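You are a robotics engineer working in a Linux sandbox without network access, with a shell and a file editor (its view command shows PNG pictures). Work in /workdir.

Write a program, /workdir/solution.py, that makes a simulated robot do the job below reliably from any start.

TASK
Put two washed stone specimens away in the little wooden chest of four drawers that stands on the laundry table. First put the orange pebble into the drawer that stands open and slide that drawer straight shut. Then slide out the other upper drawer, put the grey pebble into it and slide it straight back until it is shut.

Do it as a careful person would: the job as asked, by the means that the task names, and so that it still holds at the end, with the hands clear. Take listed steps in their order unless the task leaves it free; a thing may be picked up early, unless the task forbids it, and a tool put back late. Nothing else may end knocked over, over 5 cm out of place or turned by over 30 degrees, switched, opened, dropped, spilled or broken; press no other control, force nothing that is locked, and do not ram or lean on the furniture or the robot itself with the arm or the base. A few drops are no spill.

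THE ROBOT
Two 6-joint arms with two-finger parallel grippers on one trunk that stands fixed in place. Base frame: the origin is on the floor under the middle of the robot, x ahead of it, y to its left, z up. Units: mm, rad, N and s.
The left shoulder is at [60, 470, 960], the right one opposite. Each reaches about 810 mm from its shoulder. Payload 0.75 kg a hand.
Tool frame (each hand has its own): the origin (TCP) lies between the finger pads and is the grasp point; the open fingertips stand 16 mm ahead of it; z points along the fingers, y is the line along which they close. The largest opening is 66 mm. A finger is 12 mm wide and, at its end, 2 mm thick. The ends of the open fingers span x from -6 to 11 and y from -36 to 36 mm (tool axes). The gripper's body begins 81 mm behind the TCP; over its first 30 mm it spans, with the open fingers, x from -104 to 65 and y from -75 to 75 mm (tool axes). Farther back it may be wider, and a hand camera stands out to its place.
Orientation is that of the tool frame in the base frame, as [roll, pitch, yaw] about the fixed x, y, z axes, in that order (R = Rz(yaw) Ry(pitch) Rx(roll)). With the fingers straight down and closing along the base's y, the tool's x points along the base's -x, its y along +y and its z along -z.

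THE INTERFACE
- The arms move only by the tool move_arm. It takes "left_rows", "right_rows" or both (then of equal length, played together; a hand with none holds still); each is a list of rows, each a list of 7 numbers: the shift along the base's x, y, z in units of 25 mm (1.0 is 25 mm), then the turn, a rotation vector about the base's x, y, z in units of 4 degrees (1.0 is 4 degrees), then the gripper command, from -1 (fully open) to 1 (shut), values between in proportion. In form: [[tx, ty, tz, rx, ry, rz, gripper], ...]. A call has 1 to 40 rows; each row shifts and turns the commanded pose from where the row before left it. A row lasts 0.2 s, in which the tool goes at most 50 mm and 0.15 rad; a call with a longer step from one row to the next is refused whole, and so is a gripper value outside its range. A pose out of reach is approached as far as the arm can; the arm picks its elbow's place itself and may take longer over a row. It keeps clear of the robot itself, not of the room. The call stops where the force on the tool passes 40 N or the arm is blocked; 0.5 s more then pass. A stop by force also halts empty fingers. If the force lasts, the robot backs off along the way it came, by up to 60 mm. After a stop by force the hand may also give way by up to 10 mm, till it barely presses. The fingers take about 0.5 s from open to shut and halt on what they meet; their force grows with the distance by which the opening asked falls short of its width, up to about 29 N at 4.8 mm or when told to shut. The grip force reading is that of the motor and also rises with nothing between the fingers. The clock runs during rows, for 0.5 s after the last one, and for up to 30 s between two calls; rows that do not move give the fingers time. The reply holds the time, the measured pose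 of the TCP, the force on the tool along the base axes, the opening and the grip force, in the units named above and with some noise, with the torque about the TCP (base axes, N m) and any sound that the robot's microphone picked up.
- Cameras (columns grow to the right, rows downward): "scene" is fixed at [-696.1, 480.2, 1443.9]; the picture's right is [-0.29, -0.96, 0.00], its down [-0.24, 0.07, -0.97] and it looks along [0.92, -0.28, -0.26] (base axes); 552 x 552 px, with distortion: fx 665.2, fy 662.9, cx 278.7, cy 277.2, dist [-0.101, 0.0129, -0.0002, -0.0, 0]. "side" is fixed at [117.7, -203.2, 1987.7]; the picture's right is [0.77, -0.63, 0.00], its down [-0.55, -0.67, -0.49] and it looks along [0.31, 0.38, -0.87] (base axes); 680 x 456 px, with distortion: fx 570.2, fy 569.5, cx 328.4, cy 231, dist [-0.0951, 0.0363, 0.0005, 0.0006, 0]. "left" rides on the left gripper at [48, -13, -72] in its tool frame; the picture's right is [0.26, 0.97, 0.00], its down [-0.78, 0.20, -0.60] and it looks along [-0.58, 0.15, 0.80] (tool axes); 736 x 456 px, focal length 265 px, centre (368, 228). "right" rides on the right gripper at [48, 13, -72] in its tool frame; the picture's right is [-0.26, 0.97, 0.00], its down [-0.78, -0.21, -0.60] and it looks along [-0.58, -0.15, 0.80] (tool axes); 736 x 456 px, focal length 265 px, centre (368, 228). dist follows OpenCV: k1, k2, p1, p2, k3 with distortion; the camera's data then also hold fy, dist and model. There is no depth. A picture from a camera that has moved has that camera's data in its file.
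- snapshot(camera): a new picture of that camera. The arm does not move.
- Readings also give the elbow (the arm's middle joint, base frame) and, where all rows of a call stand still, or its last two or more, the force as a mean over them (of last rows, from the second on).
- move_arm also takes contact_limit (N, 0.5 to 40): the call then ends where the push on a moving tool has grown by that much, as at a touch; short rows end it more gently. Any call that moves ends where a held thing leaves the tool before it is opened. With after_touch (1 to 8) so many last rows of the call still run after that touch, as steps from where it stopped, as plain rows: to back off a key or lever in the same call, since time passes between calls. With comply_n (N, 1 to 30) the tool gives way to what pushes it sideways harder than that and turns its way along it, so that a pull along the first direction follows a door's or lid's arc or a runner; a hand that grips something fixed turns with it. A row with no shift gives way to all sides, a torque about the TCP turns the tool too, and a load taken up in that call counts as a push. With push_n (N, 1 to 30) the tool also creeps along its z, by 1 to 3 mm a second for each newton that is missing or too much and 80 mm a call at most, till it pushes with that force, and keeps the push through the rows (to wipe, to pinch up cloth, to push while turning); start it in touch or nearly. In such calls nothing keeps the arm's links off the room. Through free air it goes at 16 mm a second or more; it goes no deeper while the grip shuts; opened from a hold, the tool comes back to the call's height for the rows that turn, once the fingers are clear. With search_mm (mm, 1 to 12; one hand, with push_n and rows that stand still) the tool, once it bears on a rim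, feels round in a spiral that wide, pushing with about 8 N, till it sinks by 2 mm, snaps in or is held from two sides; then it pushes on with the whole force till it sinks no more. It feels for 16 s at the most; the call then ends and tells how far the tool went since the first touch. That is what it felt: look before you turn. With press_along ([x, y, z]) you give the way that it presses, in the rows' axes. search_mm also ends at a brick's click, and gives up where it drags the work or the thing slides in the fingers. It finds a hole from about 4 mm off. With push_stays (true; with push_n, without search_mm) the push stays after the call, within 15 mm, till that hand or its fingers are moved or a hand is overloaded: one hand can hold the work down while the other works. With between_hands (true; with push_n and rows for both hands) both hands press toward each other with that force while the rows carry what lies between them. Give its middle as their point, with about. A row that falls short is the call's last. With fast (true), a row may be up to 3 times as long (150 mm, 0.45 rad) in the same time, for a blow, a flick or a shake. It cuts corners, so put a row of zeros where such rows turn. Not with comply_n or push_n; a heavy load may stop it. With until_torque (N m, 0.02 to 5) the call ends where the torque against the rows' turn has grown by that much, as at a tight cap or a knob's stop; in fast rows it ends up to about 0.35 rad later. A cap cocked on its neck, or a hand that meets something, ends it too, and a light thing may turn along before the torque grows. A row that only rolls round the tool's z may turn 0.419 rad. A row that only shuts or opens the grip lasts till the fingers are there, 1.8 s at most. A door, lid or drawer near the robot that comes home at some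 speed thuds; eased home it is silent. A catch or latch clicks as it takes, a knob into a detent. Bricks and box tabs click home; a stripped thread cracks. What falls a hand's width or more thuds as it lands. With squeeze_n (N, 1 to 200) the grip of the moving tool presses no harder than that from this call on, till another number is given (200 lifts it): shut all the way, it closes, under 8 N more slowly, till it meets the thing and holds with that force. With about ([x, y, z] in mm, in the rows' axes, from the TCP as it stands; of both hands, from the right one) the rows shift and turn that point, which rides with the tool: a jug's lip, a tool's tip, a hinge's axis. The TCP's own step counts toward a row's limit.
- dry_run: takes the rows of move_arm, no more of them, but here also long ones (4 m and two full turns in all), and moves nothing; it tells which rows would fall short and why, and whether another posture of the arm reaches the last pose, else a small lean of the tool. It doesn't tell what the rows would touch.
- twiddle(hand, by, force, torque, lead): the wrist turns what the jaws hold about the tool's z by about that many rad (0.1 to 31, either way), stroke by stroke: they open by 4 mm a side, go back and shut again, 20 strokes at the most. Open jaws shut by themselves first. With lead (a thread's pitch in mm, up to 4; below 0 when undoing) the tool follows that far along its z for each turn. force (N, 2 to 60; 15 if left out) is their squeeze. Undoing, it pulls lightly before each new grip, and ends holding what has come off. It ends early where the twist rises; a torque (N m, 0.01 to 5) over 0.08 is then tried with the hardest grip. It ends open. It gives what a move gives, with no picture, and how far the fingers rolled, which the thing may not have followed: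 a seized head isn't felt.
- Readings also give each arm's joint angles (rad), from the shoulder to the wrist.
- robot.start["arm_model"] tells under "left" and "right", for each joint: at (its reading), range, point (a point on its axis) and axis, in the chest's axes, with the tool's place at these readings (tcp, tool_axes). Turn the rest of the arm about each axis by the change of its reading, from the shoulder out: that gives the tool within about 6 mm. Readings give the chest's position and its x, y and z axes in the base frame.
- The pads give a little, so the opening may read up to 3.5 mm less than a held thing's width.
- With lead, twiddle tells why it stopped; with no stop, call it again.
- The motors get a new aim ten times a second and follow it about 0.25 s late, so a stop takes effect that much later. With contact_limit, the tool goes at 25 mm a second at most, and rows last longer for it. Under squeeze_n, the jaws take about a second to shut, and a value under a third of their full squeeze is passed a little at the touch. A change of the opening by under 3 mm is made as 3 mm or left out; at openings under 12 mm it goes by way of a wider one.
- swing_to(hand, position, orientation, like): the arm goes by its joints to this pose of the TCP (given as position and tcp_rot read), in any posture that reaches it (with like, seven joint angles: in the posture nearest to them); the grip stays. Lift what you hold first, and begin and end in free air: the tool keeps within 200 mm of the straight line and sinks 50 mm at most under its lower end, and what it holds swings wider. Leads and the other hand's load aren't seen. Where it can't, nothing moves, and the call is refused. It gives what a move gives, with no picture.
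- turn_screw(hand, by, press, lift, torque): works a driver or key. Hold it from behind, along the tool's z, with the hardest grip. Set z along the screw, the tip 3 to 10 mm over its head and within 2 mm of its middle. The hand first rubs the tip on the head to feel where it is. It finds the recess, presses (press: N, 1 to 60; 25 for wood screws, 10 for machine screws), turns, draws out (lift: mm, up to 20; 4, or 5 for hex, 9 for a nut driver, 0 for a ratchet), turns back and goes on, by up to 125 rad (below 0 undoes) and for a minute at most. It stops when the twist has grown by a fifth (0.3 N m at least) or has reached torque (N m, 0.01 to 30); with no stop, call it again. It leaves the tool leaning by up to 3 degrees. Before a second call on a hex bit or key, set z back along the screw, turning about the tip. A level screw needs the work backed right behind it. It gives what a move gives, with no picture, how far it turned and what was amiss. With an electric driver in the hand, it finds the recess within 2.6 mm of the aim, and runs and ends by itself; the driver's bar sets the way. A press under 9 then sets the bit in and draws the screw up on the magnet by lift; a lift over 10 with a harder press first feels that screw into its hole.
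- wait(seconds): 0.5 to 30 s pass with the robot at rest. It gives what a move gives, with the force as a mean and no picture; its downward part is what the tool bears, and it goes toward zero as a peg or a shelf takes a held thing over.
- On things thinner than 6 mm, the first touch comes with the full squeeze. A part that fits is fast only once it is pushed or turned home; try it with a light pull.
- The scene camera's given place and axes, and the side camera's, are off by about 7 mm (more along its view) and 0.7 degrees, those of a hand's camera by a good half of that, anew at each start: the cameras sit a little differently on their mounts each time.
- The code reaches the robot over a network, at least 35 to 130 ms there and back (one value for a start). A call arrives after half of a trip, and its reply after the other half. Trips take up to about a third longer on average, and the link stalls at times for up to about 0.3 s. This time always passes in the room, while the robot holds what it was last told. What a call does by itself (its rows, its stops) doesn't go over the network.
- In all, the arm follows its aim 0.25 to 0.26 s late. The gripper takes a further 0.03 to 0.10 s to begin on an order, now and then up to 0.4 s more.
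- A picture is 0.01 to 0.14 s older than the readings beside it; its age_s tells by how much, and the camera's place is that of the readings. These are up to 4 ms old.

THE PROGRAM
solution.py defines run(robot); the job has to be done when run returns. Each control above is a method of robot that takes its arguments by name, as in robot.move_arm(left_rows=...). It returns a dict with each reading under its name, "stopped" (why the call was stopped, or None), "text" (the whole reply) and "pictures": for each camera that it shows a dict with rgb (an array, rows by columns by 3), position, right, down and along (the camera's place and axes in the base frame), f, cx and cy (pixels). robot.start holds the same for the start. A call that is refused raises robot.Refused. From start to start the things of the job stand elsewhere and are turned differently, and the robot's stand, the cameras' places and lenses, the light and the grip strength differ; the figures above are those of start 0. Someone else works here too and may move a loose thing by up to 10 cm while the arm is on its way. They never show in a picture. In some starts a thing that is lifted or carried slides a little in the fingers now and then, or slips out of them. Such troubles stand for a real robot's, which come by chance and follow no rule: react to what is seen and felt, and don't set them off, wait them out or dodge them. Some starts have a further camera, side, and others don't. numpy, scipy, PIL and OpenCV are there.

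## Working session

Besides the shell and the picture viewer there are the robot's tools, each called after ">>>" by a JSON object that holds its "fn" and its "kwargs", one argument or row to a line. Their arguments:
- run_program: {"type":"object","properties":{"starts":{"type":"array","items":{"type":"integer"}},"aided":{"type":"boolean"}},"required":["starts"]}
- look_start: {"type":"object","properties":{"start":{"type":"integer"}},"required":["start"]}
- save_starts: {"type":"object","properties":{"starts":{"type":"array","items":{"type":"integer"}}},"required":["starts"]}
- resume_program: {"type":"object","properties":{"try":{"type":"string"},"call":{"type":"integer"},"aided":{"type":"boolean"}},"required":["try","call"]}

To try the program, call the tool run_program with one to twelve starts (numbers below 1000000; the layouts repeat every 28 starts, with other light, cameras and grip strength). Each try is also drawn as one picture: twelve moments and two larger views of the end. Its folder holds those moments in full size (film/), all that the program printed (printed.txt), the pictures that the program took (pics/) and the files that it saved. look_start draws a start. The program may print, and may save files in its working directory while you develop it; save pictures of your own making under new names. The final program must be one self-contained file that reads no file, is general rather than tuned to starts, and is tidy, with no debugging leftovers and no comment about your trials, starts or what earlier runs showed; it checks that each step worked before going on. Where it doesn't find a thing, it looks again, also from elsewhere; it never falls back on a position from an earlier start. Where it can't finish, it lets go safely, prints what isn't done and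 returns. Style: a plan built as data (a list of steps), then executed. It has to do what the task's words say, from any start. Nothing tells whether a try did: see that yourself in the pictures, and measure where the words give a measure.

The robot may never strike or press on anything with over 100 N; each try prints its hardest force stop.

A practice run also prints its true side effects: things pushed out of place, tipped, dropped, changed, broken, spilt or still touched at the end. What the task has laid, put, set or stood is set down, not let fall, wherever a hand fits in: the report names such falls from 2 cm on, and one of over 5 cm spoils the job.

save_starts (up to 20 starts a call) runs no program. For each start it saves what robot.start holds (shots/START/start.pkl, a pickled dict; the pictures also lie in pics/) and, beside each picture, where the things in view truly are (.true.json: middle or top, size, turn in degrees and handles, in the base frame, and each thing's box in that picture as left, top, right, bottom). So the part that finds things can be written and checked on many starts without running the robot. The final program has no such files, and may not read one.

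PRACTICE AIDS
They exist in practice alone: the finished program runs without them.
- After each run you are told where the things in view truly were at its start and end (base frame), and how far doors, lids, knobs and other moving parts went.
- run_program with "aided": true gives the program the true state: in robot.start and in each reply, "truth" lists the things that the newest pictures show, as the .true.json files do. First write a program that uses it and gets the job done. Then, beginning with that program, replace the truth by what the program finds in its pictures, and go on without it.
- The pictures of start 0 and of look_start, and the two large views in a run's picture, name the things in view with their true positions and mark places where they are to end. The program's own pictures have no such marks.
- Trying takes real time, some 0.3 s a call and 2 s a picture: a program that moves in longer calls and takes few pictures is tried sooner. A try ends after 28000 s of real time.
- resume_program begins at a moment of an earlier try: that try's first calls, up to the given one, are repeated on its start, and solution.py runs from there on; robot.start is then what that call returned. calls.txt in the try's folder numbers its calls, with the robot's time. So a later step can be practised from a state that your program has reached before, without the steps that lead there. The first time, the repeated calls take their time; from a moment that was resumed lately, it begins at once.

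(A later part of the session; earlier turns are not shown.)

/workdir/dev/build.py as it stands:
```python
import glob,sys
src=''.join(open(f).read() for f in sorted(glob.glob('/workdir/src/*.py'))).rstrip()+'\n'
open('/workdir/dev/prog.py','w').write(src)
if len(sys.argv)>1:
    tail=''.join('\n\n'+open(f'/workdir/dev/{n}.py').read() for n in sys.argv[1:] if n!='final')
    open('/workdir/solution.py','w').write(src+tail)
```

>>> {"fn": "run_program", "kwargs": {
  "starts": [293,581,883,1340,2818,9344,28008,70009,140019,336004,560002,840028]
}}

```text
start 293: the program ran to its end; ended at 351 s after 162 calls; force stops 0; side effects: none; picture: runs/018_start293/film.png
truly, at the start (base frame, mm): agate pebble middle [361.0, -184.0, 910.0], turned 145.0 degrees; upper right drawer of the little chest top [603.0, 166.0, 980.0], turned -90.0 degrees; little chest upper right drawer middle [602.0, 166.0, 1001.0], slid to 55.0 (shut 0.0, open 55.0); little chest upper left drawer middle [657.0, 273.0, 1001.0], slid to 0.0 (shut 0.0, open 55.0); granite pebble middle [541.0, 250.0, 915.0], turned -113.0 degrees; spray bottle trigger middle [400.0, -303.0, 1125.0], turned to -0.0 degrees (shut 0.0, open 20.0); spray bottle middle [400.0, -340.0, 1035.0], turned -90.0 degrees; fuse box cover middle [380.0, 734.0, 1357.0], turned to -0.0 degrees (shut 0.0, open 100.0); mussel shell middle [539.0, -185.0, 910.0], turned -90.0 degrees
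truly, at the end (base frame, mm): agate pebble middle [660.0, 161.0, 990.0], turned -162.0 degrees; upper right drawer of the little chest top [660.0, 165.0, 980.0], turned -90.0 degrees; little chest upper right drawer middle [659.0, 165.0, 1001.0], slid to 0.0 (shut 0.0, open 55.0); little chest upper left drawer middle [659.0, 272.0, 1001.0], slid to 0.0 (shut 0.0, open 55.0); granite pebble middle [652.0, 271.0, 994.0], turned -135.0 degrees; spray bottle trigger middle [400.0, -303.0, 1125.0], turned to -0.0 degrees (shut 0.0, open 20.0); spray bottle middle [400.0, -340.0, 1035.0], turned -90.0 degrees; fuse box cover middle [380.0, 734.0, 1357.0], turned to -0.0 degrees (shut 0.0, open 100.0); mussel shell middle [539.0, -185.0, 910.0], turned -90.0 degrees
truly, parts that move: little chest upper right drawer slides from 0 (shut) to 55 (open) mm: 55 at the start, -0 to 55 on the way, 0 at the end; little chest upper left drawer slides from 0 (shut) to 55 (open) mm: 0 at the start, 0 to 55 on the way, 0 at the end; spray bottle trigger turns from 0 (shut) to 20 (open) degrees: -0 at the start, -0 to -0 on the way, -0 at the end; fuse box cover turns from 0 (shut) to 100 (open) degrees: -0 at the start, -0 to -0 on the way, -0 at the end; little chest lower left drawer slides from 0 (shut) to 55 (open) mm: 0 at the start, 0 to 0 on the way, 0 at the end; little chest lower right drawer slides from 0 (shut) to 55 (open) mm: 0 at the start, 0 to 0 on the way, 0 at the end; iron heat dial turns from 0 (shut) to 270 (open) degrees: 0 at the start, 0 to 0 on the way, 0 at the end
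Done: both pebbles are in their drawers, and the drawers are shut.

start 581: the program ran to its end; ended at 431 s after 200 calls; force stops 0; side effects: none; picture: runs/018_start581/film.png
truly, at the start (base frame, mm): agate pebble middle [365.0, 9.0, 910.0], turned -150.0 degrees; upper right drawer of the little chest top [603.0, -34.0, 980.0], turned -90.0 degrees; little chest upper right drawer middle [602.0, -34.0, 1001.0], slid to 55.0 (shut 0.0, open 55.0); little chest upper left drawer middle [657.0, 73.0, 1001.0], slid to 0.0 (shut 0.0, open 55.0); granite pebble middle [450.0, 123.0, 915.0], turned -141.0 degrees; upper left drawer of the little chest top [658.0, 73.0, 980.0], turned -90.0 degrees; spray bottle trigger middle [400.0, -503.0, 1125.0], turned to -0.0 degrees (shut 0.0, open 20.0); spray bottle middle [400.0, -540.0, 1035.0], turned -90.0 degrees; fuse box cover middle [380.0, 534.0, 1357.0], turned to -0.0 degrees (shut 0.0, open 100.0); fuse box main breaker middle [264.0, 550.0, 1381.0], turned to 28.0 degrees (shut -28.0, open 28.0); iron heat dial middle [700.0, -415.0, 979.0], turned to 0.0 degrees (shut 0.0, open 270.0)
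truly, at the end (base frame, mm): agate pebble middle [669.0, -25.0, 990.0], turned -164.0 degrees; upper right drawer of the little chest top [667.0, -42.0, 980.0], turned -86.0 degrees; little chest upper right drawer middle [666.0, -42.0, 1001.0], slid to 0.0 (shut 0.0, open 55.0); little chest upper left drawer middle [659.0, 65.0, 1001.0], slid to 0.0 (shut 0.0, open 55.0); granite pebble middle [649.0, 57.0, 994.0], turned -92.0 degrees; upper left drawer of the little chest top [659.0, 65.0, 980.0], turned -86.0 degrees; spray bottle trigger middle [400.0, -503.0, 1125.0], turned to -0.0 degrees (shut 0.0, open 20.0); fuse box main breaker middle [264.0, 550.0, 1381.0], turned to 28.0 degrees (shut -28.0, open 28.0); fuse box cover middle [380.0, 534.0, 1357.0], turned to -0.0 degrees (shut 0.0, open 100.0); spray bottle middle [400.0, -540.0, 1035.0], turned -90.0 degrees
truly, parts that move: little chest upper right drawer slides from 0 (shut) to 55 (open) mm: 55 at the start, -0 to 55 on the way, 0 at the end; little chest upper left drawer slides from 0 (shut) to 55 (open) mm: 0 at the start, 0 to 55 on the way, 0 at the end; spray bottle trigger turns from 0 (shut) to 20 (open) degrees: -0 at the start, -0 to -0 on the way, -0 at the end; fuse box cover turns from 0 (shut) to 100 (open) degrees: -0 at the start, -0 to -0 on the way, -0 at the end; fuse box main breaker turns from -28 (shut) to 28 (open) degrees: 28 at the start, 28 to 28 on the way, 28 at the end; iron heat dial turns from 0 (shut) to 270 (open) degrees: 0 at the start, 0 to 0 on the way, 0 at the end; little chest lower left drawer slides from 0 (shut) to 55 (open) mm: 0 at the start, 0 to 0 on the way, 0 at the end; little chest lower right drawer slides from 0 (shut) to 55 (open) mm: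 0 at the start, 0 to 0 on the way, 0 at the end
Done: both pebbles are in their drawers, and the drawers are shut.

start 883: the program ran to its end; ended at 542 s after 264 calls; force stops 0; side effects: none; picture: runs/018_start883/film.png
truly, at the start (base frame, mm): agate pebble middle [475.0, -195.0, 910.0], turned -14.0 degrees; upper right drawer of the little chest top [553.0, 16.0, 980.0], turned -90.0 degrees; little chest upper right drawer middle [552.0, 16.0, 1001.0], slid to 55.0 (shut 0.0, open 55.0); little chest upper left drawer middle [607.0, 123.0, 1001.0], slid to 0.0 (shut 0.0, open 55.0); granite pebble middle [336.0, -23.0, 915.0], turned -22.0 degrees; upper left drawer of the little chest top [608.0, 123.0, 980.0], turned -90.0 degrees; spray bottle trigger middle [350.0, -453.0, 1125.0], turned to -0.0 degrees (shut 0.0, open 20.0); spray bottle middle [350.0, -490.0, 1035.0], turned -90.0 degrees; fuse box cover middle [330.0, 584.0, 1357.0], turned to -0.0 degrees (shut 0.0, open 100.0); fuse box sockets breaker middle [258.0, 605.0, 1379.0], turned to 28.0 degrees (shut -28.0, open 28.0); fuse box lights breaker middle [240.0, 605.0, 1379.0], turned to 28.0 degrees (shut -28.0, open 28.0); fuse box main breaker middle [214.0, 600.0, 1381.0], turned to 28.0 degrees (shut -28.0, open 28.0); mussel shell middle [489.0, -319.0, 910.0], turned -90.0 degrees; iron heat dial middle [650.0, -365.0, 979.0], turned to 0.0 degrees (shut 0.0, open 270.0); iron middle [650.0, -350.0, 976.0], turned -90.0 degrees
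truly, at the end (base frame, mm): agate pebble middle [633.0, 27.0, 990.0], turned 47.0 degrees; little chest upper right drawer middle [623.0, 5.0, 1001.0], slid to 0.0 (shut 0.0, open 55.0); little chest upper left drawer middle [614.0, 112.0, 1001.0], slid to 0.0 (shut 0.0, open 55.0); granite pebble middle [633.0, 108.0, 994.0], turned 103.0 degrees; upper left drawer of the little chest top [615.0, 112.0, 980.0], turned -85.0 degrees; spray bottle trigger middle [350.0, -453.0, 1125.0], turned to -0.0 degrees (shut 0.0, open 20.0); fuse box cover middle [330.0, 584.0, 1357.0], turned to -0.0 degrees (shut 0.0, open 100.0); fuse box sockets breaker middle [258.0, 605.0, 1379.0], turned to 28.0 degrees (shut -28.0, open 28.0); spray bottle middle [350.0, -490.0, 1035.0], turned -90.0 degrees; mussel shell middle [489.0, -319.0, 910.0], turned -90.0 degrees
truly, parts that move: little chest upper right drawer slides from 0 (shut) to 55 (open) mm: 55 at the start, -0 to 55 on the way, 0 at the end; little chest upper left drawer slides from 0 (shut) to 55 (open) mm: 0 at the start, 0 to 55 on the way, 0 at the end; spray bottle trigger turns from 0 (shut) to 20 (open) degrees: -0 at the start, -0 to -0 on the way, -0 at the end; fuse box cover turns from 0 (shut) to 100 (open) degrees: -0 at the start, -0 to -0 on the way, -0 at the end; fuse box sockets breaker turns from -28 (shut) to 28 (open) degrees: 28 at the start, 28 to 28 on the way, 28 at the end; fuse box lights breaker turns from -28 (shut) to 28 (open) degrees: 28 at the start, 28 to 28 on the way, 28 at the end; fuse box main breaker turns from -28 (shut) to 28 (open) degrees: 28 at the start, 28 to 28 on the way, 28 at the end; iron heat dial turns from 0 (shut) to 270 (open) degrees: 0 at the start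, 0 to 0 on the way, 0 at the end
put the orange pebble into the open drawer: the orange pebble is not seen in the drawer
The orange pebble was let go in the drawer; it shows neither there nor on the table.
put the grey pebble into it: the grey pebble slipped out
put the grey pebble into it: the grey pebble slipped out
Done: both pebbles are in their drawers, and the drawers are shut.

start 1340: the program ran to its end; ended at 409 s after 194 calls; force stops 0; side effects: none; picture: runs/018_start1340/film.png
truly, at the start (base frame, mm): agate pebble middle [506.0, 114.0, 910.0], turned -26.0 degrees; upper right drawer of the little chest top [553.0, 116.0, 980.0], turned -90.0 degrees; little chest upper right drawer middle [552.0, 116.0, 1001.0], slid to 55.0 (shut 0.0, open 55.0); little chest upper left drawer middle [607.0, 223.0, 1001.0], slid to 0.0 (shut 0.0, open 55.0); granite pebble middle [316.0, 309.0, 915.0], turned -91.0 degrees; upper left drawer of the little chest top [608.0, 223.0, 980.0], turned -90.0 degrees; spray bottle trigger middle [350.0, -353.0, 1125.0], turned to -0.0 degrees (shut 0.0, open 20.0); spray bottle middle [350.0, -390.0, 1035.0], turned -90.0 degrees; fuse box cover middle [330.0, 684.0, 1357.0], turned to -0.0 degrees (shut 0.0, open 100.0); little chest middle [613.0, 170.0, 975.0], turned -90.0 degrees; little chest lower left drawer middle [607.0, 223.0, 933.0], slid to 0.0 (shut 0.0, open 55.0); iron heat dial middle [650.0, -265.0, 979.0], turned to 0.0 degrees (shut 0.0, open 270.0)
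truly, at the end (base frame, mm): agate pebble middle [598.0, 107.0, 990.0], turned -37.0 degrees; upper right drawer of the little chest top [612.0, 114.0, 980.0], turned -90.0 degrees; little chest upper right drawer middle [612.0, 114.0, 1001.0], slid to 0.1 (shut 0.0, open 55.0); little chest upper left drawer middle [611.0, 221.0, 1001.0], slid to 0.0 (shut 0.0, open 55.0); granite pebble middle [605.0, 225.0, 994.0], turned -60.0 degrees; upper left drawer of the little chest top [612.0, 221.0, 980.0], turned -90.0 degrees; spray bottle trigger middle [350.0, -353.0, 1125.0], turned to -0.0 degrees (shut 0.0, open 20.0); spray bottle middle [350.0, -390.0, 1035.0], turned -90.0 degrees; fuse box cover middle [330.0, 684.0, 1357.0], turned to -0.0 degrees (shut 0.0, open 100.0)
truly, parts that move: little chest upper right drawer slides from 0 (shut) to 55 (open) mm: 55 at the start, -0 to 55 on the way, 0.1 at the end; little chest upper left drawer slides from 0 (shut) to 55 (open) mm: 0 at the start, 0 to 54.3 on the way, 0 at the end; spray bottle trigger turns from 0 (shut) to 20 (open) degrees: -0 at the start, -0 to -0 on the way, -0 at the end; fuse box cover turns from 0 (shut) to 100 (open) degrees: -0 at the start, -0 to -0 on the way, -0 at the end; little chest lower left drawer slides from 0 (shut) to 55 (open) mm: 0 at the start, 0 to 0 on the way, 0 at the end; iron heat dial turns from 0 (shut) to 270 (open) degrees: 0 at the start, 0 to 0 on the way, 0 at the end; little chest lower right drawer slides from 0 (shut) to 55 (open) mm: 0 at the start, 0 to 0 on the way, 0 at the end; laundry table left drawer slides from 0 (shut) to 270 (open) mm: 0 at the start, 0 to 0 on the way, 0 at the end
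put the grey pebble into it: the left hand does not get to where it is sent
slide it shut: the fingers do not hold the knob
Done: both pebbles are in their drawers, and the drawers are shut.

start 2818: the program ran to its end; ended at 353 s after 168 calls; force stops 0; side effects: none; picture: runs/018_start2818/film.png
truly, at the start (base frame, mm): agate pebble middle [457.0, -50.0, 910.0], turned -54.0 degrees; upper right drawer of the little chest top [553.0, 116.0, 980.0], turned -90.0 degrees; little chest upper right drawer middle [552.0, 116.0, 1001.0], slid to 55.0 (shut 0.0, open 55.0); little chest upper left drawer middle [607.0, 223.0, 1001.0], slid to 0.0 (shut 0.0, open 55.0); granite pebble middle [484.0, 213.0, 915.0], turned 30.0 degrees; spray bottle trigger middle [350.0, -353.0, 1125.0], turned to -0.0 degrees (shut 0.0, open 20.0); spray bottle middle [350.0, -390.0, 1035.0], turned -90.0 degrees; mussel shell middle [489.0, -262.0, 910.0], turned -90.0 degrees; little chest middle [613.0, 170.0, 975.0], turned -90.0 degrees; iron heat dial middle [650.0, -265.0, 979.0], turned to 0.0 degrees (shut 0.0, open 270.0)
truly, at the end (base frame, mm): agate pebble middle [611.0, 112.0, 990.0], turned -11.0 degrees; upper right drawer of the little chest top [609.0, 115.0, 980.0], turned -90.0 degrees; little chest upper right drawer middle [609.0, 115.0, 1001.0], slid to 0.0 (shut 0.0, open 55.0); little chest upper left drawer middle [609.0, 222.0, 1001.0], slid to 0.0 (shut 0.0, open 55.0); granite pebble middle [599.0, 219.0, 994.0], turned 13.0 degrees; spray bottle trigger middle [350.0, -353.0, 1125.0], turned to -0.0 degrees (shut 0.0, open 20.0); spray bottle middle [350.0, -390.0, 1035.0], turned -90.0 degrees; fuse box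 cover middle [330.0, 684.0, 1357.0], turned to -0.0 degrees (shut 0.0, open 100.0); fuse box sockets breaker middle [258.0, 705.0, 1379.0], turned to 28.0 degrees (shut -28.0, open 28.0); fuse box main breaker middle [214.0, 700.0, 1381.0], turned to 28.0 degrees (shut -28.0, open 28.0); fuse box lights breaker middle [240.0, 705.0, 1379.0], turned to 28.0 degrees (shut -28.0, open 28.0); fuse box oven breaker middle [420.0, 705.0, 1379.0], turned to 28.0 degrees (shut -28.0, open 28.0); mussel shell middle [489.0, -262.0, 910.0], turned -90.0 degrees; iron heat dial middle [650.0, -265.0, 979.0], turned to 0.0 degrees (shut 0.0, open 270.0)
truly, parts that move: little chest upper right drawer slides from 0 (shut) to 55 (open) mm: 55 at the start, -0 to 55 on the way, 0 at the end; little chest upper left drawer slides from 0 (shut) to 55 (open) mm: 0 at the start, 0 to 55 on the way, 0 at the end; spray bottle trigger turns from 0 (shut) to 20 (open) degrees: -0 at the start, -0 to -0 on the way, -0 at the end; iron heat dial turns from 0 (shut) to 270 (open) degrees: 0 at the start, 0 to 0 on the way, 0 at the end; little chest lower left drawer slides from 0 (shut) to 55 (open) mm: 0 at the start, 0 to 0 on the way, 0 at the end; little chest lower right drawer slides from 0 (shut) to 55 (open) mm: 0 at the start, 0 to 0 on the way, 0 at the end; fuse box cover turns from 0 (shut) to 100 (open) degrees: -0 at the start, -0 to -0 on the way, -0 at the end; fuse box sockets breaker turns from -28 (shut) to 28 (open) degrees: 28 at the start, 28 to 28 on the way, 28 at the end
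Done: both pebbles are in their drawers, and the drawers are shut.

start 9344: the program ran to its end; ended at 400 s after 187 calls; force stops 0; side effects: none; picture: runs/018_start9344/film.png
truly, at the start (base frame, mm): agate pebble middle [327.0, -164.0, 910.0], turned 65.0 degrees; upper right drawer of the little chest top [553.0, 16.0, 980.0], turned -90.0 degrees; little chest upper right drawer middle [552.0, 16.0, 1001.0], slid to 55.0 (shut 0.0, open 55.0); little chest upper left drawer middle [607.0, 123.0, 1001.0], slid to 0.0 (shut 0.0, open 55.0); granite pebble middle [488.0, 226.0, 915.0], turned -163.0 degrees; spray bottle trigger middle [350.0, -453.0, 1125.0], turned to -0.0 degrees (shut 0.0, open 20.0); spray bottle middle [350.0, -490.0, 1035.0], turned -90.0 degrees; fuse box cover middle [330.0, 584.0, 1357.0], turned to -0.0 degrees (shut 0.0, open 100.0); fuse box main breaker middle [214.0, 600.0, 1381.0], turned to 28.0 degrees (shut -28.0, open 28.0); iron heat dial middle [650.0, -365.0, 979.0], turned to 0.0 degrees (shut 0.0, open 270.0); mussel shell middle [441.0, -178.0, 910.0], turned -90.0 degrees; laundry table left drawer middle [416.0, 282.0, 798.0], slid to 0.0 (shut 0.0, open 270.0); iron middle [650.0, -350.0, 976.0], turned -90.0 degrees
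truly, at the end (base frame, mm): agate pebble middle [626.0, 4.0, 990.0], turned 144.0 degrees; little chest upper right drawer middle [614.0, 13.0, 1001.0], slid to 0.0 (shut 0.0, open 55.0); little chest upper left drawer middle [613.0, 120.0, 1001.0], slid to 0.0 (shut 0.0, open 55.0); granite pebble middle [630.0, 110.0, 994.0], turned 128.0 degrees; upper left drawer of the little chest top [613.0, 120.0, 980.0], turned -89.0 degrees; spray bottle trigger middle [350.0, -453.0, 1125.0], turned to -0.0 degrees (shut 0.0, open 20.0); fuse box cover middle [330.0, 584.0, 1357.0], turned to -0.0 degrees (shut 0.0, open 100.0); fuse box main breaker middle [214.0, 600.0, 1381.0], turned to 28.0 degrees (shut -28.0, open 28.0); spray bottle middle [350.0, -490.0, 1035.0], turned -90.0 degrees; mussel shell middle [441.0, -178.0, 910.0], turned -90.0 degrees
truly, parts that move: little chest upper right drawer slides from 0 (shut) to 55 (open) mm: 55 at the start, -0 to 55 on the way, 0 at the end; little chest upper left drawer slides from 0 (shut) to 55 (open) mm: 0 at the start, 0 to 54.6 on the way, 0 at the end; spray bottle trigger turns from 0 (shut) to 20 (open) degrees: -0 at the start, -0 to -0 on the way, -0 at the end; fuse box cover turns from 0 (shut) to 100 (open) degrees: -0 at the start, -0 to -0 on the way, -0 at the end; fuse box main breaker turns from -28 (shut) to 28 (open) degrees: 28 at the start, 28 to 28 on the way, 28 at the end; iron heat dial turns from 0 (shut) to 270 (open) degrees: 0 at the start, 0 to 0 on the way, 0 at the end; laundry table left drawer slides from 0 (shut) to 270 (open) mm: 0 at the start, 0 to 0 on the way, 0 at the end; little chest lower left drawer slides from 0 (shut) to 55 (open) mm: 0 at the start, 0 to 0 on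 the way, 0 at the end
put the orange pebble into the open drawer: the left hand lost its load
Done: both pebbles are in their drawers, and the drawers are shut.

start 28008: the program ran to its end; ended at 420 s after 200 calls; force stops 0; side effects: none; picture: runs/018_start28008/film.png
truly, at the start (base frame, mm): agate pebble middle [441.0, -20.0, 910.0], turned 118.0 degrees; upper right drawer of the little chest top [553.0, 16.0, 980.0], turned -90.0 degrees; little chest upper right drawer middle [552.0, 16.0, 1001.0], slid to 55.0 (shut 0.0, open 55.0); little chest upper left drawer middle [607.0, 123.0, 1001.0], slid to 0.0 (shut 0.0, open 55.0); granite pebble middle [356.0, 67.0, 915.0], turned 97.0 degrees; spray bottle trigger middle [350.0, -453.0, 1125.0], turned to -0.0 degrees (shut 0.0, open 20.0); spray bottle middle [350.0, -490.0, 1035.0], turned -90.0 degrees; fuse box cover middle [330.0, 584.0, 1357.0], turned to -0.0 degrees (shut 0.0, open 100.0); fuse box sockets breaker middle [258.0, 605.0, 1379.0], turned to 28.0 degrees (shut -28.0, open 28.0); fuse box main breaker middle [214.0, 600.0, 1381.0], turned to 28.0 degrees (shut -28.0, open 28.0); mussel shell middle [489.0, -219.0, 910.0], turned -90.0 degrees; iron heat dial middle [650.0, -365.0, 979.0], turned to 0.0 degrees (shut 0.0, open 270.0); iron middle [650.0, -350.0, 976.0], turned -90.0 degrees
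truly, at the end (base frame, mm): agate pebble middle [625.0, -3.0, 990.0], turned -170.0 degrees; little chest upper right drawer middle [612.0, 14.0, 1001.0], slid to 0.0 (shut 0.0, open 55.0); little chest upper left drawer middle [611.0, 121.0, 1001.0], slid to -0.0 (shut 0.0, open 55.0); granite pebble middle [625.0, 117.0, 994.0], turned 172.0 degrees; upper left drawer of the little chest top [612.0, 121.0, 980.0], turned -90.0 degrees; spray bottle trigger middle [350.0, -453.0, 1125.0], turned to -0.0 degrees (shut 0.0, open 20.0); fuse box cover middle [330.0, 584.0, 1357.0], turned to -0.0 degrees (shut 0.0, open 100.0); spray bottle middle [350.0, -490.0, 1035.0], turned -90.0 degrees; mussel shell middle [489.0, -219.0, 910.0], turned -90.0 degrees
truly, parts that move: little chest upper right drawer slides from 0 (shut) to 55 (open) mm: 55 at the start, -0 to 55 on the way, 0 at the end; little chest upper left drawer slides from 0 (shut) to 55 (open) mm: 0 at the start, 0 to 54.3 on the way, -0 at the end; spray bottle trigger turns from 0 (shut) to 20 (open) degrees: -0 at the start, -0 to -0 on the way, -0 at the end; fuse box cover turns from 0 (shut) to 100 (open) degrees: -0 at the start, -0 to -0 on the way, -0 at the end; fuse box sockets breaker turns from -28 (shut) to 28 (open) degrees: 28 at the start, 28 to 28 on the way, 28 at the end; fuse box main breaker turns from -28 (shut) to 28 (open) degrees: 28 at the start, 28 to 28 on the way, 28 at the end; iron heat dial turns from 0 (shut) to 270 (open) degrees: 0 at the start, 0 to 0 on the way, 0 at the end; little chest lower left drawer slides from 0 (shut) to 55 (open) mm: 0 at the start, 0 to 0 on the way, 0 at the end
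Done: both pebbles are in their drawers, and the drawers are shut.

start 70009: the program ran to its end; ended at 337 s after 152 calls; force stops 0; side effects: none; picture: runs/018_start70009/film.png
truly, at the start (base frame, mm): agate pebble middle [395.0, 56.0, 910.0], turned 160.0 degrees; upper right drawer of the little chest top [603.0, 66.0, 980.0], turned -90.0 degrees; little chest upper right drawer middle [602.0, 66.0, 1001.0], slid to 55.0 (shut 0.0, open 55.0); little chest upper left drawer middle [657.0, 173.0, 1001.0], slid to 0.0 (shut 0.0, open 55.0); granite pebble middle [436.0, 220.0, 915.0], turned 58.0 degrees; spray bottle trigger middle [400.0, -403.0, 1125.0], turned to -0.0 degrees (shut 0.0, open 20.0); spray bottle middle [400.0, -440.0, 1035.0], turned -90.0 degrees; fuse box cover middle [380.0, 634.0, 1357.0], turned to -0.0 degrees (shut 0.0, open 100.0); fuse box sockets breaker middle [308.0, 655.0, 1379.0], turned to 28.0 degrees (shut -28.0, open 28.0); fuse box main breaker middle [264.0, 650.0, 1381.0], turned to 28.0 degrees (shut -28.0, open 28.0)
truly, at the end (base frame, mm): agate pebble middle [671.0, 55.0, 990.0], turned -156.0 degrees; upper right drawer of the little chest top [662.0, 64.0, 980.0], turned -90.0 degrees; little chest upper right drawer middle [662.0, 64.0, 1001.0], slid to 0.0 (shut 0.0, open 55.0); little chest upper left drawer middle [661.0, 171.0, 1001.0], slid to -0.0 (shut 0.0, open 55.0); granite pebble middle [677.0, 163.0, 994.0], turned 158.0 degrees; spray bottle trigger middle [400.0, -403.0, 1125.0], turned to -0.0 degrees (shut 0.0, open 20.0); spray bottle middle [400.0, -440.0, 1035.0], turned -90.0 degrees; fuse box cover middle [380.0, 634.0, 1357.0], turned to -0.0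 degrees (shut 0.0, open 100.0); fuse box main breaker middle [264.0, 650.0, 1381.0], turned to 28.0 degrees (shut -28.0, open 28.0)
truly, parts that move: little chest upper right drawer slides from 0 (shut) to 55 (open) mm: 55 at the start, -0 to 55 on the way, 0 at the end; little chest upper left drawer slides from 0 (shut) to 55 (open) mm: 0 at the start, 0 to 53.7 on the way, -0 at the end; spray bottle trigger turns from 0 (shut) to 20 (open) degrees: -0 at the start, -0 to -0 on the way, -0 at the end; fuse box cover turns from 0 (shut) to 100 (open) degrees: -0 at the start, -0 to -0 on the way, -0 at the end; fuse box sockets breaker turns from -28 (shut) to 28 (open) degrees: 28 at the start, 28 to 28 on the way, 28 at the end; fuse box main breaker turns from -28 (shut) to 28 (open) degrees: 28 at the start, 28 to 28 on the way, 28 at the end; little chest lower left drawer slides from 0 (shut) to 55 (open) mm: 0 at the start, 0 to 0 on the way, 0 at the end; little chest lower right drawer slides from 0 (shut) to 55 (open) mm: 0 at the start, 0 to 0 on the way, 0 at the end
Done: both pebbles are in their drawers, and the drawers are shut.

start 140019: the program ran to its end; ended at 374 s after 168 calls; force stops 0; side effects: none; picture: runs/018_start140019/film.png
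truly, at the start (base frame, mm): agate pebble middle [463.0, -144.0, 910.0], turned 36.0 degrees; upper right drawer of the little chest top [603.0, 66.0, 980.0], turned -90.0 degrees; little chest upper right drawer middle [602.0, 66.0, 1001.0], slid to 55.0 (shut 0.0, open 55.0); little chest upper left drawer middle [657.0, 173.0, 1001.0], slid to 0.0 (shut 0.0, open 55.0); granite pebble middle [431.0, 149.0, 915.0], turned 29.0 degrees; upper left drawer of the little chest top [658.0, 173.0, 980.0], turned -90.0 degrees; spray bottle trigger middle [400.0, -403.0, 1125.0], turned to -0.0 degrees (shut 0.0, open 20.0); spray bottle middle [400.0, -440.0, 1035.0], turned -90.0 degrees; laundry table left drawer middle [466.0, 332.0, 798.0], slid to 0.0 (shut 0.0, open 270.0); mussel shell middle [539.0, -200.0, 910.0], turned -90.0 degrees
truly, at the end (base frame, mm): agate pebble middle [666.0, 49.0, 990.0], turned 79.0 degrees; upper right drawer of the little chest top [662.0, 64.0, 980.0], turned -90.0 degrees; little chest upper right drawer middle [662.0, 64.0, 1001.0], slid to 0.0 (shut 0.0, open 55.0); little chest upper left drawer middle [662.0, 171.0, 1001.0], slid to 0.0 (shut 0.0, open 55.0); granite pebble middle [677.0, 165.0, 994.0], turned 10.0 degrees; spray bottle trigger middle [400.0, -403.0, 1125.0], turned to -0.0 degrees (shut 0.0, open 20.0); spray bottle middle [400.0, -440.0, 1035.0], turned -90.0 degrees
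truly, parts that move: little chest upper right drawer slides from 0 (shut) to 55 (open) mm: 55 at the start, -0 to 55 on the way, 0 at the end; little chest upper left drawer slides from 0 (shut) to 55 (open) mm: 0 at the start, 0 to 53 on the way, 0 at the end; spray bottle trigger turns from 0 (shut) to 20 (open) degrees: -0 at the start, -0 to -0 on the way, -0 at the end; laundry table left drawer slides from 0 (shut) to 270 (open) mm: 0 at the start, 0 to 0 on the way, 0 at the end; little chest lower left drawer slides from 0 (shut) to 55 (open) mm: 0 at the start, 0 to 0 on the way, 0 at the end; little chest lower right drawer slides from 0 (shut) to 55 (open) mm: 0 at the start, 0 to 0 on the way, 0 at the end; laundry table right drawer slides from 0 (shut) to 270 (open) mm: 0 at the start, 0 to 0 on the way, 0 at the end; iron heat dial turns from 0 (shut) to 270 (open) degrees: 0 at the start, 0 to 0 on the way, 0 at the end
Done: both pebbles are in their drawers, and the drawers are shut.

start 336004: the program ran to its end; ended at 390 s after 181 calls; force stops 0; side effects: none; picture: runs/018_start336004/film.png
truly, at the start (base frame, mm): agate pebble middle [304.0, -62.0, 910.0], turned 110.0 degrees; upper right drawer of the little chest top [553.0, 116.0, 980.0], turned -90.0 degrees; little chest upper right drawer middle [552.0, 116.0, 1001.0], slid to 55.0 (shut 0.0, open 55.0); little chest upper left drawer middle [607.0, 223.0, 1001.0], slid to 0.0 (shut 0.0, open 55.0); granite pebble middle [336.0, 302.0, 915.0], turned 16.0 degrees; upper left drawer of the little chest top [608.0, 223.0, 980.0], turned -90.0 degrees; spray bottle trigger middle [350.0, -353.0, 1125.0], turned to -0.0 degrees (shut 0.0, open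 20.0); spray bottle middle [350.0, -390.0, 1035.0], turned -90.0 degrees; laundry table left drawer middle [416.0, 382.0, 798.0], slid to 0.0 (shut 0.0, open 270.0); iron heat dial middle [650.0, -265.0, 979.0], turned to 0.0 degrees (shut 0.0, open 270.0); mussel shell middle [489.0, -149.0, 910.0], turned -90.0 degrees
truly, at the end (base frame, mm): agate pebble middle [624.0, 99.0, 990.0], turned -169.0 degrees; upper right drawer of the little chest top [611.0, 113.0, 980.0], turned -88.0 degrees; little chest upper right drawer middle [610.0, 113.0, 1001.0], slid to 0.1 (shut 0.0, open 55.0); little chest upper left drawer middle [607.0, 220.0, 1001.0], slid to 0.1 (shut 0.0, open 55.0); granite pebble middle [603.0, 220.0, 994.0], turned 1.0 degrees; upper left drawer of the little chest top [608.0, 220.0, 980.0], turned -88.0 degrees; spray bottle trigger middle [350.0, -353.0, 1125.0], turned to -0.0 degrees (shut 0.0, open 20.0); spray bottle middle [350.0, -390.0, 1035.0], turned -90.0 degrees
truly, parts that move: little chest upper right drawer slides from 0 (shut) to 55 (open) mm: 55 at the start, -0 to 55 on the way, 0.1 at the end; little chest upper left drawer slides from 0 (shut) to 55 (open) mm: 0 at the start, 0 to 55 on the way, 0.1 at the end; spray bottle trigger turns from 0 (shut) to 20 (open) degrees: -0 at the start, -0 to -0 on the way, -0 at the end; laundry table left drawer slides from 0 (shut) to 270 (open) mm: 0 at the start, 0 to 0 on the way, 0 at the end; iron heat dial turns from 0 (shut) to 270 (open) degrees: 0 at the start, 0 to 0 on the way, 0 at the end; little chest lower left drawer slides from 0 (shut) to 55 (open) mm: 0 at the start, 0 to 0 on the way, 0 at the end; little chest lower right drawer slides from 0 (shut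) to 55 (open) mm: 0 at the start, 0 to 0 on the way, 0 at the end; laundry table right drawer slides from 0 (shut) to 270 (open) mm: 0 at the start, 0 to 0 on the way, 0 at the end
Done: both pebbles are in their drawers, and the drawers are shut.

start 560002: the program ran to its end; ended at 462 s after 214 calls; force stops 0; side effects: none; picture: runs/018_start560002/film.png
truly, at the start (base frame, mm): agate pebble middle [428.0, 90.0, 910.0], turned 108.0 degrees; upper right drawer of the little chest top [553.0, 66.0, 980.0], turned -90.0 degrees; little chest upper right drawer middle [552.0, 66.0, 1001.0], slid to 55.0 (shut 0.0, open 55.0); little chest upper left drawer middle [607.0, 173.0, 1001.0], slid to 0.0 (shut 0.0, open 55.0); granite pebble middle [282.0, 307.0, 915.0], turned 39.0 degrees; spray bottle middle [350.0, -440.0, 1035.0], turned -90.0 degrees; fuse box cover middle [330.0, 634.0, 1357.0], turned to -0.0 degrees (shut 0.0, open 100.0); mussel shell middle [421.0, -128.0, 910.0], turned -90.0 degrees; iron middle [650.0, -300.0, 976.0], turned -90.0 degrees; little chest middle [613.0, 120.0, 975.0], turned -90.0 degrees
truly, at the end (base frame, mm): agate pebble middle [624.0, 53.0, 990.0], turned -6.0 degrees; little chest upper right drawer middle [615.0, 60.0, 1001.0], slid to 1.4 (shut 0.0, open 55.0); little chest upper left drawer middle [611.0, 167.0, 1001.0], slid to -0.0 (shut 0.0, open 55.0); granite pebble middle [615.0, 164.0, 994.0], turned -12.0 degrees; upper left drawer of the little chest top [612.0, 167.0, 980.0], turned -87.0 degrees; spray bottle trigger middle [350.0, -403.0, 1125.0], turned to -0.0 degrees (shut 0.0, open 20.0); spray bottle middle [350.0, -440.0, 1035.0], turned -90.0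 degrees; fuse box cover middle [330.0, 634.0, 1357.0], turned to -0.0 degrees (shut 0.0, open 100.0); fuse box main breaker middle [214.0, 650.0, 1381.0], turned to 28.0 degrees (shut -28.0, open 28.0)
truly, parts that move: little chest upper right drawer slides from 0 (shut) to 55 (open) mm: 55 at the start, 1.4 to 55 on the way, 1.4 at the end; little chest upper left drawer slides from 0 (shut) to 55 (open) mm: 0 at the start, 0 to 55 on the way, -0 at the end; fuse box cover turns from 0 (shut) to 100 (open) degrees: -0 at the start, -0 to -0 on the way, -0 at the end; little chest lower left drawer slides from 0 (shut) to 55 (open) mm: 0 at the start, 0 to 0 on the way, 0 at the end; little chest lower right drawer slides from 0 (shut) to 55 (open) mm: 0 at the start, 0 to 0 on the way, 0 at the end; iron heat dial turns from 0 (shut) to 270 (open) degrees: 0 at the start, 0 to 0 on the way, 0 at the end; fuse box main breaker turns from -28 (shut) to 28 (open) degrees: 28 at the start, 28 to 28 on the way, 28 at the end; buttons drawer slides from 0 (shut) to 122 (open) mm: 0 at the start, 0 to 0 on the way, 0 at the end
put the orange pebble into the open drawer: the orange pebble is no longer seen where it lay
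Done: both pebbles are in their drawers, and the drawers are shut.

start 840028: the program ran to its end; ended at 359 s after 172 calls; force stops 0; side effects: none; picture: runs/018_start840028/film.png
truly, at the start (base frame, mm): agate pebble middle [370.0, 155.0, 910.0], turned 155.0 degrees; upper right drawer of the little chest top [553.0, 66.0, 980.0], turned -90.0 degrees; little chest upper right drawer middle [552.0, 66.0, 1001.0], slid to 55.0 (shut 0.0, open 55.0); little chest upper left drawer middle [607.0, 173.0, 1001.0], slid to 0.0 (shut 0.0, open 55.0); granite pebble middle [395.0, 313.0, 915.0], turned -36.0 degrees; upper left drawer of the little chest top [608.0, 173.0, 980.0], turned -90.0 degrees; spray bottle trigger middle [350.0, -403.0, 1125.0], turned to -0.0 degrees (shut 0.0, open 20.0); spray bottle middle [350.0, -440.0, 1035.0], turned -90.0 degrees; iron heat dial middle [650.0, -315.0, 979.0], turned to 0.0 degrees (shut 0.0, open 270.0); iron middle [650.0, -300.0, 976.0], turned -90.0 degrees; little chest lower left drawer middle [607.0, 173.0, 933.0], slid to 0.0 (shut 0.0, open 55.0); laundry table left drawer middle [416.0, 332.0, 798.0], slid to 0.0 (shut 0.0, open 270.0)
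truly, at the end (base frame, mm): agate pebble middle [620.0, 45.0, 990.0], turned -168.0 degrees; upper right drawer of the little chest top [613.0, 62.0, 980.0], turned -89.0 degrees; little chest upper right drawer middle [612.0, 62.0, 1001.0], slid to 0.0 (shut 0.0, open 55.0); little chest upper left drawer middle [610.0, 169.0, 1001.0], slid to 0.0 (shut 0.0, open 55.0); granite pebble middle [623.0, 165.0, 994.0], turned -16.0 degrees; upper left drawer of the little chest top [611.0, 169.0, 980.0], turned -89.0 degrees; spray bottle trigger middle [350.0, -403.0, 1125.0], turned to -0.0 degrees (shut 0.0, open 20.0); spray bottle middle [350.0, -440.0, 1035.0], turned -90.0 degrees
truly, parts that move: little chest upper right drawer slides from 0 (shut) to 55 (open) mm: 55 at the start, -0 to 55 on the way, 0 at the end; little chest upper left drawer slides from 0 (shut) to 55 (open) mm: 0 at the start, 0 to 55 on the way, 0 at the end; spray bottle trigger turns from 0 (shut) to 20 (open) degrees: -0 at the start, -0 to -0 on the way, -0 at the end; iron heat dial turns from 0 (shut) to 270 (open) degrees: 0 at the start, 0 to 0 on the way, 0 at the end; little chest lower left drawer slides from 0 (shut) to 55 (open) mm: 0 at the start, 0 to 0 on the way, 0 at the end; laundry table left drawer slides from 0 (shut) to 270 (open) mm: 0 at the start, 0 to 0 on the way, 0 at the end; little chest lower right drawer slides from 0 (shut) to 55 (open) mm: 0 at the start, 0 to 0 on the way, 0 at the end; laundry table right drawer slides from 0 (shut) to 270 (open) mm: 0 at the start, 0 to 0 on the way, 0 at the end
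Done: both pebbles are in their drawers, and the drawers are shut.
```

View /workdir/runs/018_start560002/film.png

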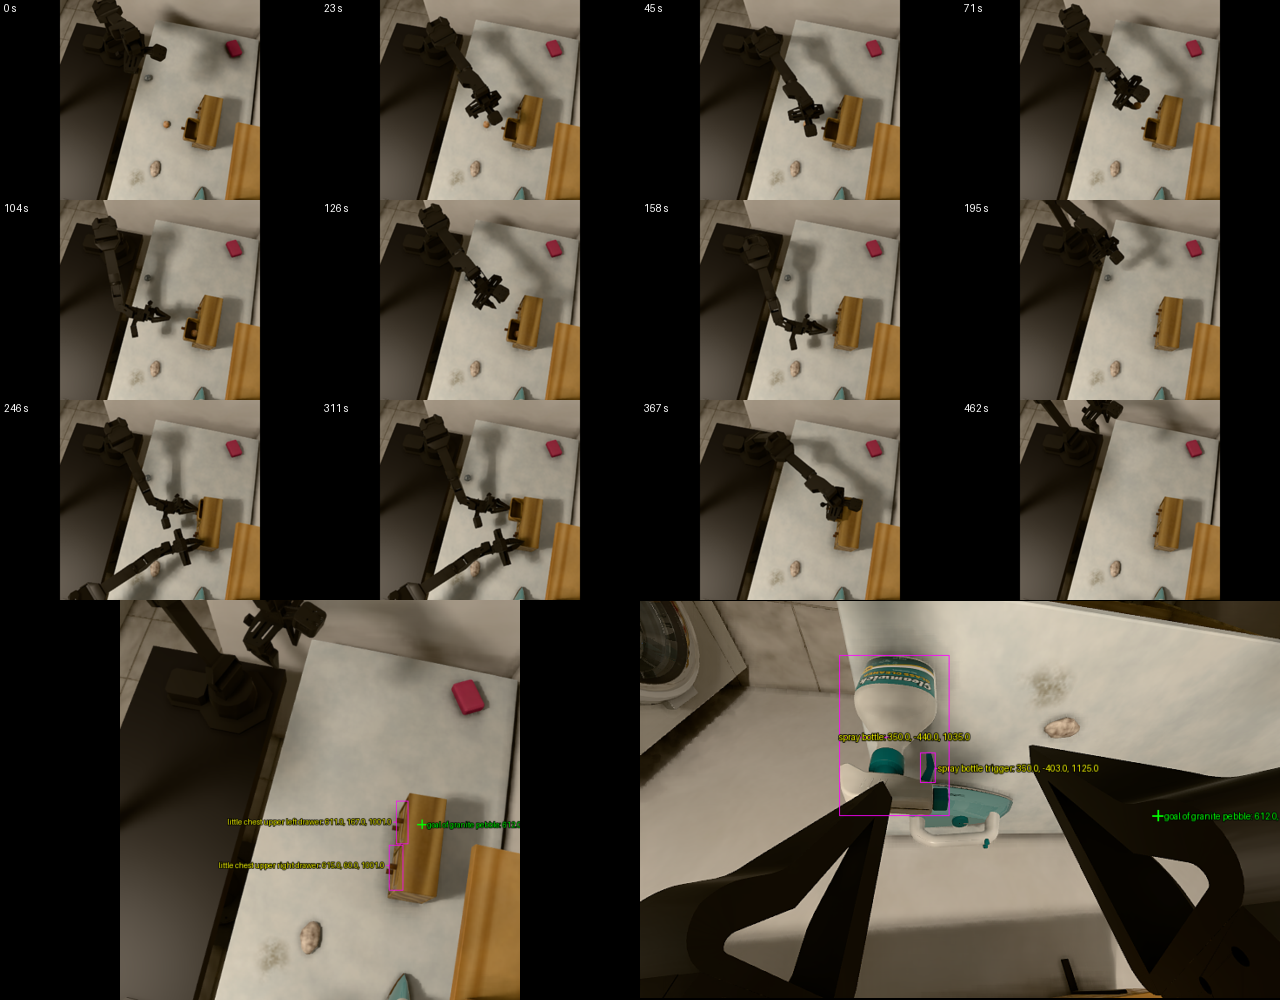

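```bash
cd /workdir; ls runs/018_start560002 runs/018_start560002/pics | head -80 | tr '\n' ' '; sed -n 1,12p runs/018_start560002/calls.txt | cut -c1-250; cat dev/pics.py dev/replay.py
```

```text
runs/018_start560002: calls.txt film film.png pics printed.txt solution.py  runs/018_start560002/pics: 000_left.json 000_left.png 000_right.json 000_right.png 000_scene.json 000_scene.png 000_side.json 000_side.png 001_scene.json 001_scene.png 002_side.json 002_side.png 006_left.json 006_left.png 008_left.json 008_left.png 011_left.json 011_left.png 014_left.json 014_left.png 017_left.json 017_left.png 020_left.json 020_left.png 023_left.json 023_left.png 026_left.json 026_left.png 029_left.json 029_left.png 040_left.json 040_left.png 042_left.json 042_left.png 052_left.json 052_left.png 056_left.json 056_left.png 069_left.json 069_left.png 072_left.json 072_left.png 093_left.json 093_left.png 096_left.json 096_left.png 106_left.json 106_left.png 109_left.json 109_left.png 114_right.json 114_right.png 116_right.json 116_right.png 118_right.json 118_right.png 120_right.json 120_right.png 126_left.json 126_left.png 141_left.json 141_left.png 144_left.json 144_left.png 162_left.json 162_left.png 165_left.json 165_left.png 179_left.json 179_left.png 184_left.json 1 0.8 s snapshot
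2 0.9 s snapshot
3 1.9 s swing_to
4 7.7 s move_arm
5 7.8 s snapshot
6 10.8 s move_arm
7 10.9 s snapshot
8 14.3 s move_arm
9 14.4 s snapshot
10 22.8 s move_arm
11 22.8 s snapshot
12 30.8 s move_arm
from dv import *
# usage: pics.py cols scale run:call ...   (call = number in trace.txt)
cols,sc=int(sys.argv[1]),float(sys.argv[2]);ims=[]
for a in sys.argv[3:]:
    run,calls=a.split(':');st,L=pickle.load(open(f'/workdir/runs/{run}/log.pkl','rb'))
    for c in map(int,calls.split(',')):
        while L[c-1][0]!='snapshot': c-=1
        im=cv2.resize(list(L[c-1][2]['pictures'].values())[0]['rgb'],None,fx=sc,fy=sc,interpolation=cv2.INTER_AREA)
        cv2.putText(im,f'{run[-7:]} {c}',(4,16),0,.5,(255,255,0),1);ims.append(im)
save('/workdir/dev/out.png',mont(ims,cols))
from dv import *
import os
def views_of(run):
    """[(call, hand/camera name, picture, clear, camera Pose, estimate)] using the first survey for calibration"""
    f=f'/workdir/runs/{run}/views.pkl'
    st,L=pickle.load(open(f'/workdir/runs/{run}/log.pkl','rb'))
    class R: start=st
    E=Estimate();arms={h:Arm(R,h,E) for h in SIDES};out=[]
    for c,p in st['pictures'].items(): out.append([0,c,p,arms[c].view(p) if c in SIDES else View(p)])
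    for i,(n,k,r) in enumerate(L):
        if not isinstance(r,dict): continue
        if n!='snapshot':
            for a in arms.values(): a.read(r)
            continue
        c=k['camera'];p=r['pictures'][c];out.append([i+1,c,p,arms[c].view(p) if c in SIDES else View(p)])
    V=[o[3] for o in out if o[0] and o[1]=='left'][:3]
    assert E.absorb(V,[E.supposing((*g,0),(0,55)) for g in chest_guesses(V,E,2)])
    return E,out
```

```bash
cd /workdir && python3 dev/build.py trace log && cat > dev/mp.py <<'E'
import sys,cv2,numpy as np,glob
cols,sc=int(sys.argv[1]),float(sys.argv[2]);ims=[]
for a in sys.argv[3:]:
    run,calls=a.split(':')
    for c in calls.split(','):
        f=glob.glob(f'/workdir/runs/{run}/pics/{int(c):03d}_*.png')[0]
        im=cv2.resize(cv2.imread(f),(int(736*sc),int(456*sc)),interpolation=cv2.INTER_AREA)
        cv2.putText(im,f'{run[4:]} {c}',(4,16),0,.5,(0,255,255),1);ims.append(im)
while len(ims)%cols: ims.append(ims[0]*0)
cv2.imwrite('/workdir/dev/out.png',np.vstack([np.hstack(ims[i:i+cols]) for i in range(0,len(ims),cols)]))
E
for s in 883 1340; do ls runs/018_start$s/pics/*.png | xargs -n1 basename | sed 's/.png//' | tr '\n' ' '; echo; done; python3 dev/mp.py 3 0.6 018_start560002:14,17,20,23,26,29,69,72,93,96,106,109
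```

```text
000_left 000_right 000_scene 000_side 001_scene 002_side 006_left 008_left 011_left 014_left 020_right 022_right 025_right 028_right 030_right 042_right 044_right 056_right 059_right 061_right 069_left 070_scene 071_side 073_left 075_left 078_left 080_left 082_left 085_left 087_left 089_left 092_left 094_left 097_left 099_left 102_left 104_left 107_left 122_left 124_left 140_left 143_left 154_left 157_left 172_left 175_left 178_right 184_left 200_left 202_left 221_left 226_left 228_left 230_left 240_left 242_left 244_left 252_left 255_left 257_left 266_left 268_left 274_left 278_left 288_left 291_left 306_left 
000_left 000_right 000_scene 000_side 001_scene 002_side 006_left 008_left 011_left 014_left 017_left 019_left 031_left 033_left 046_left 050_left 065_left 068_left 085_left 088_left 093_right 095_right 097_right 099_right 106_left 120_left 122_left 141_left 146_left 148_left 150_left 157_left 159_left 166_left 169_left 179_left 183_left 195_left 198_left 213_left 216_left 231_left 
```

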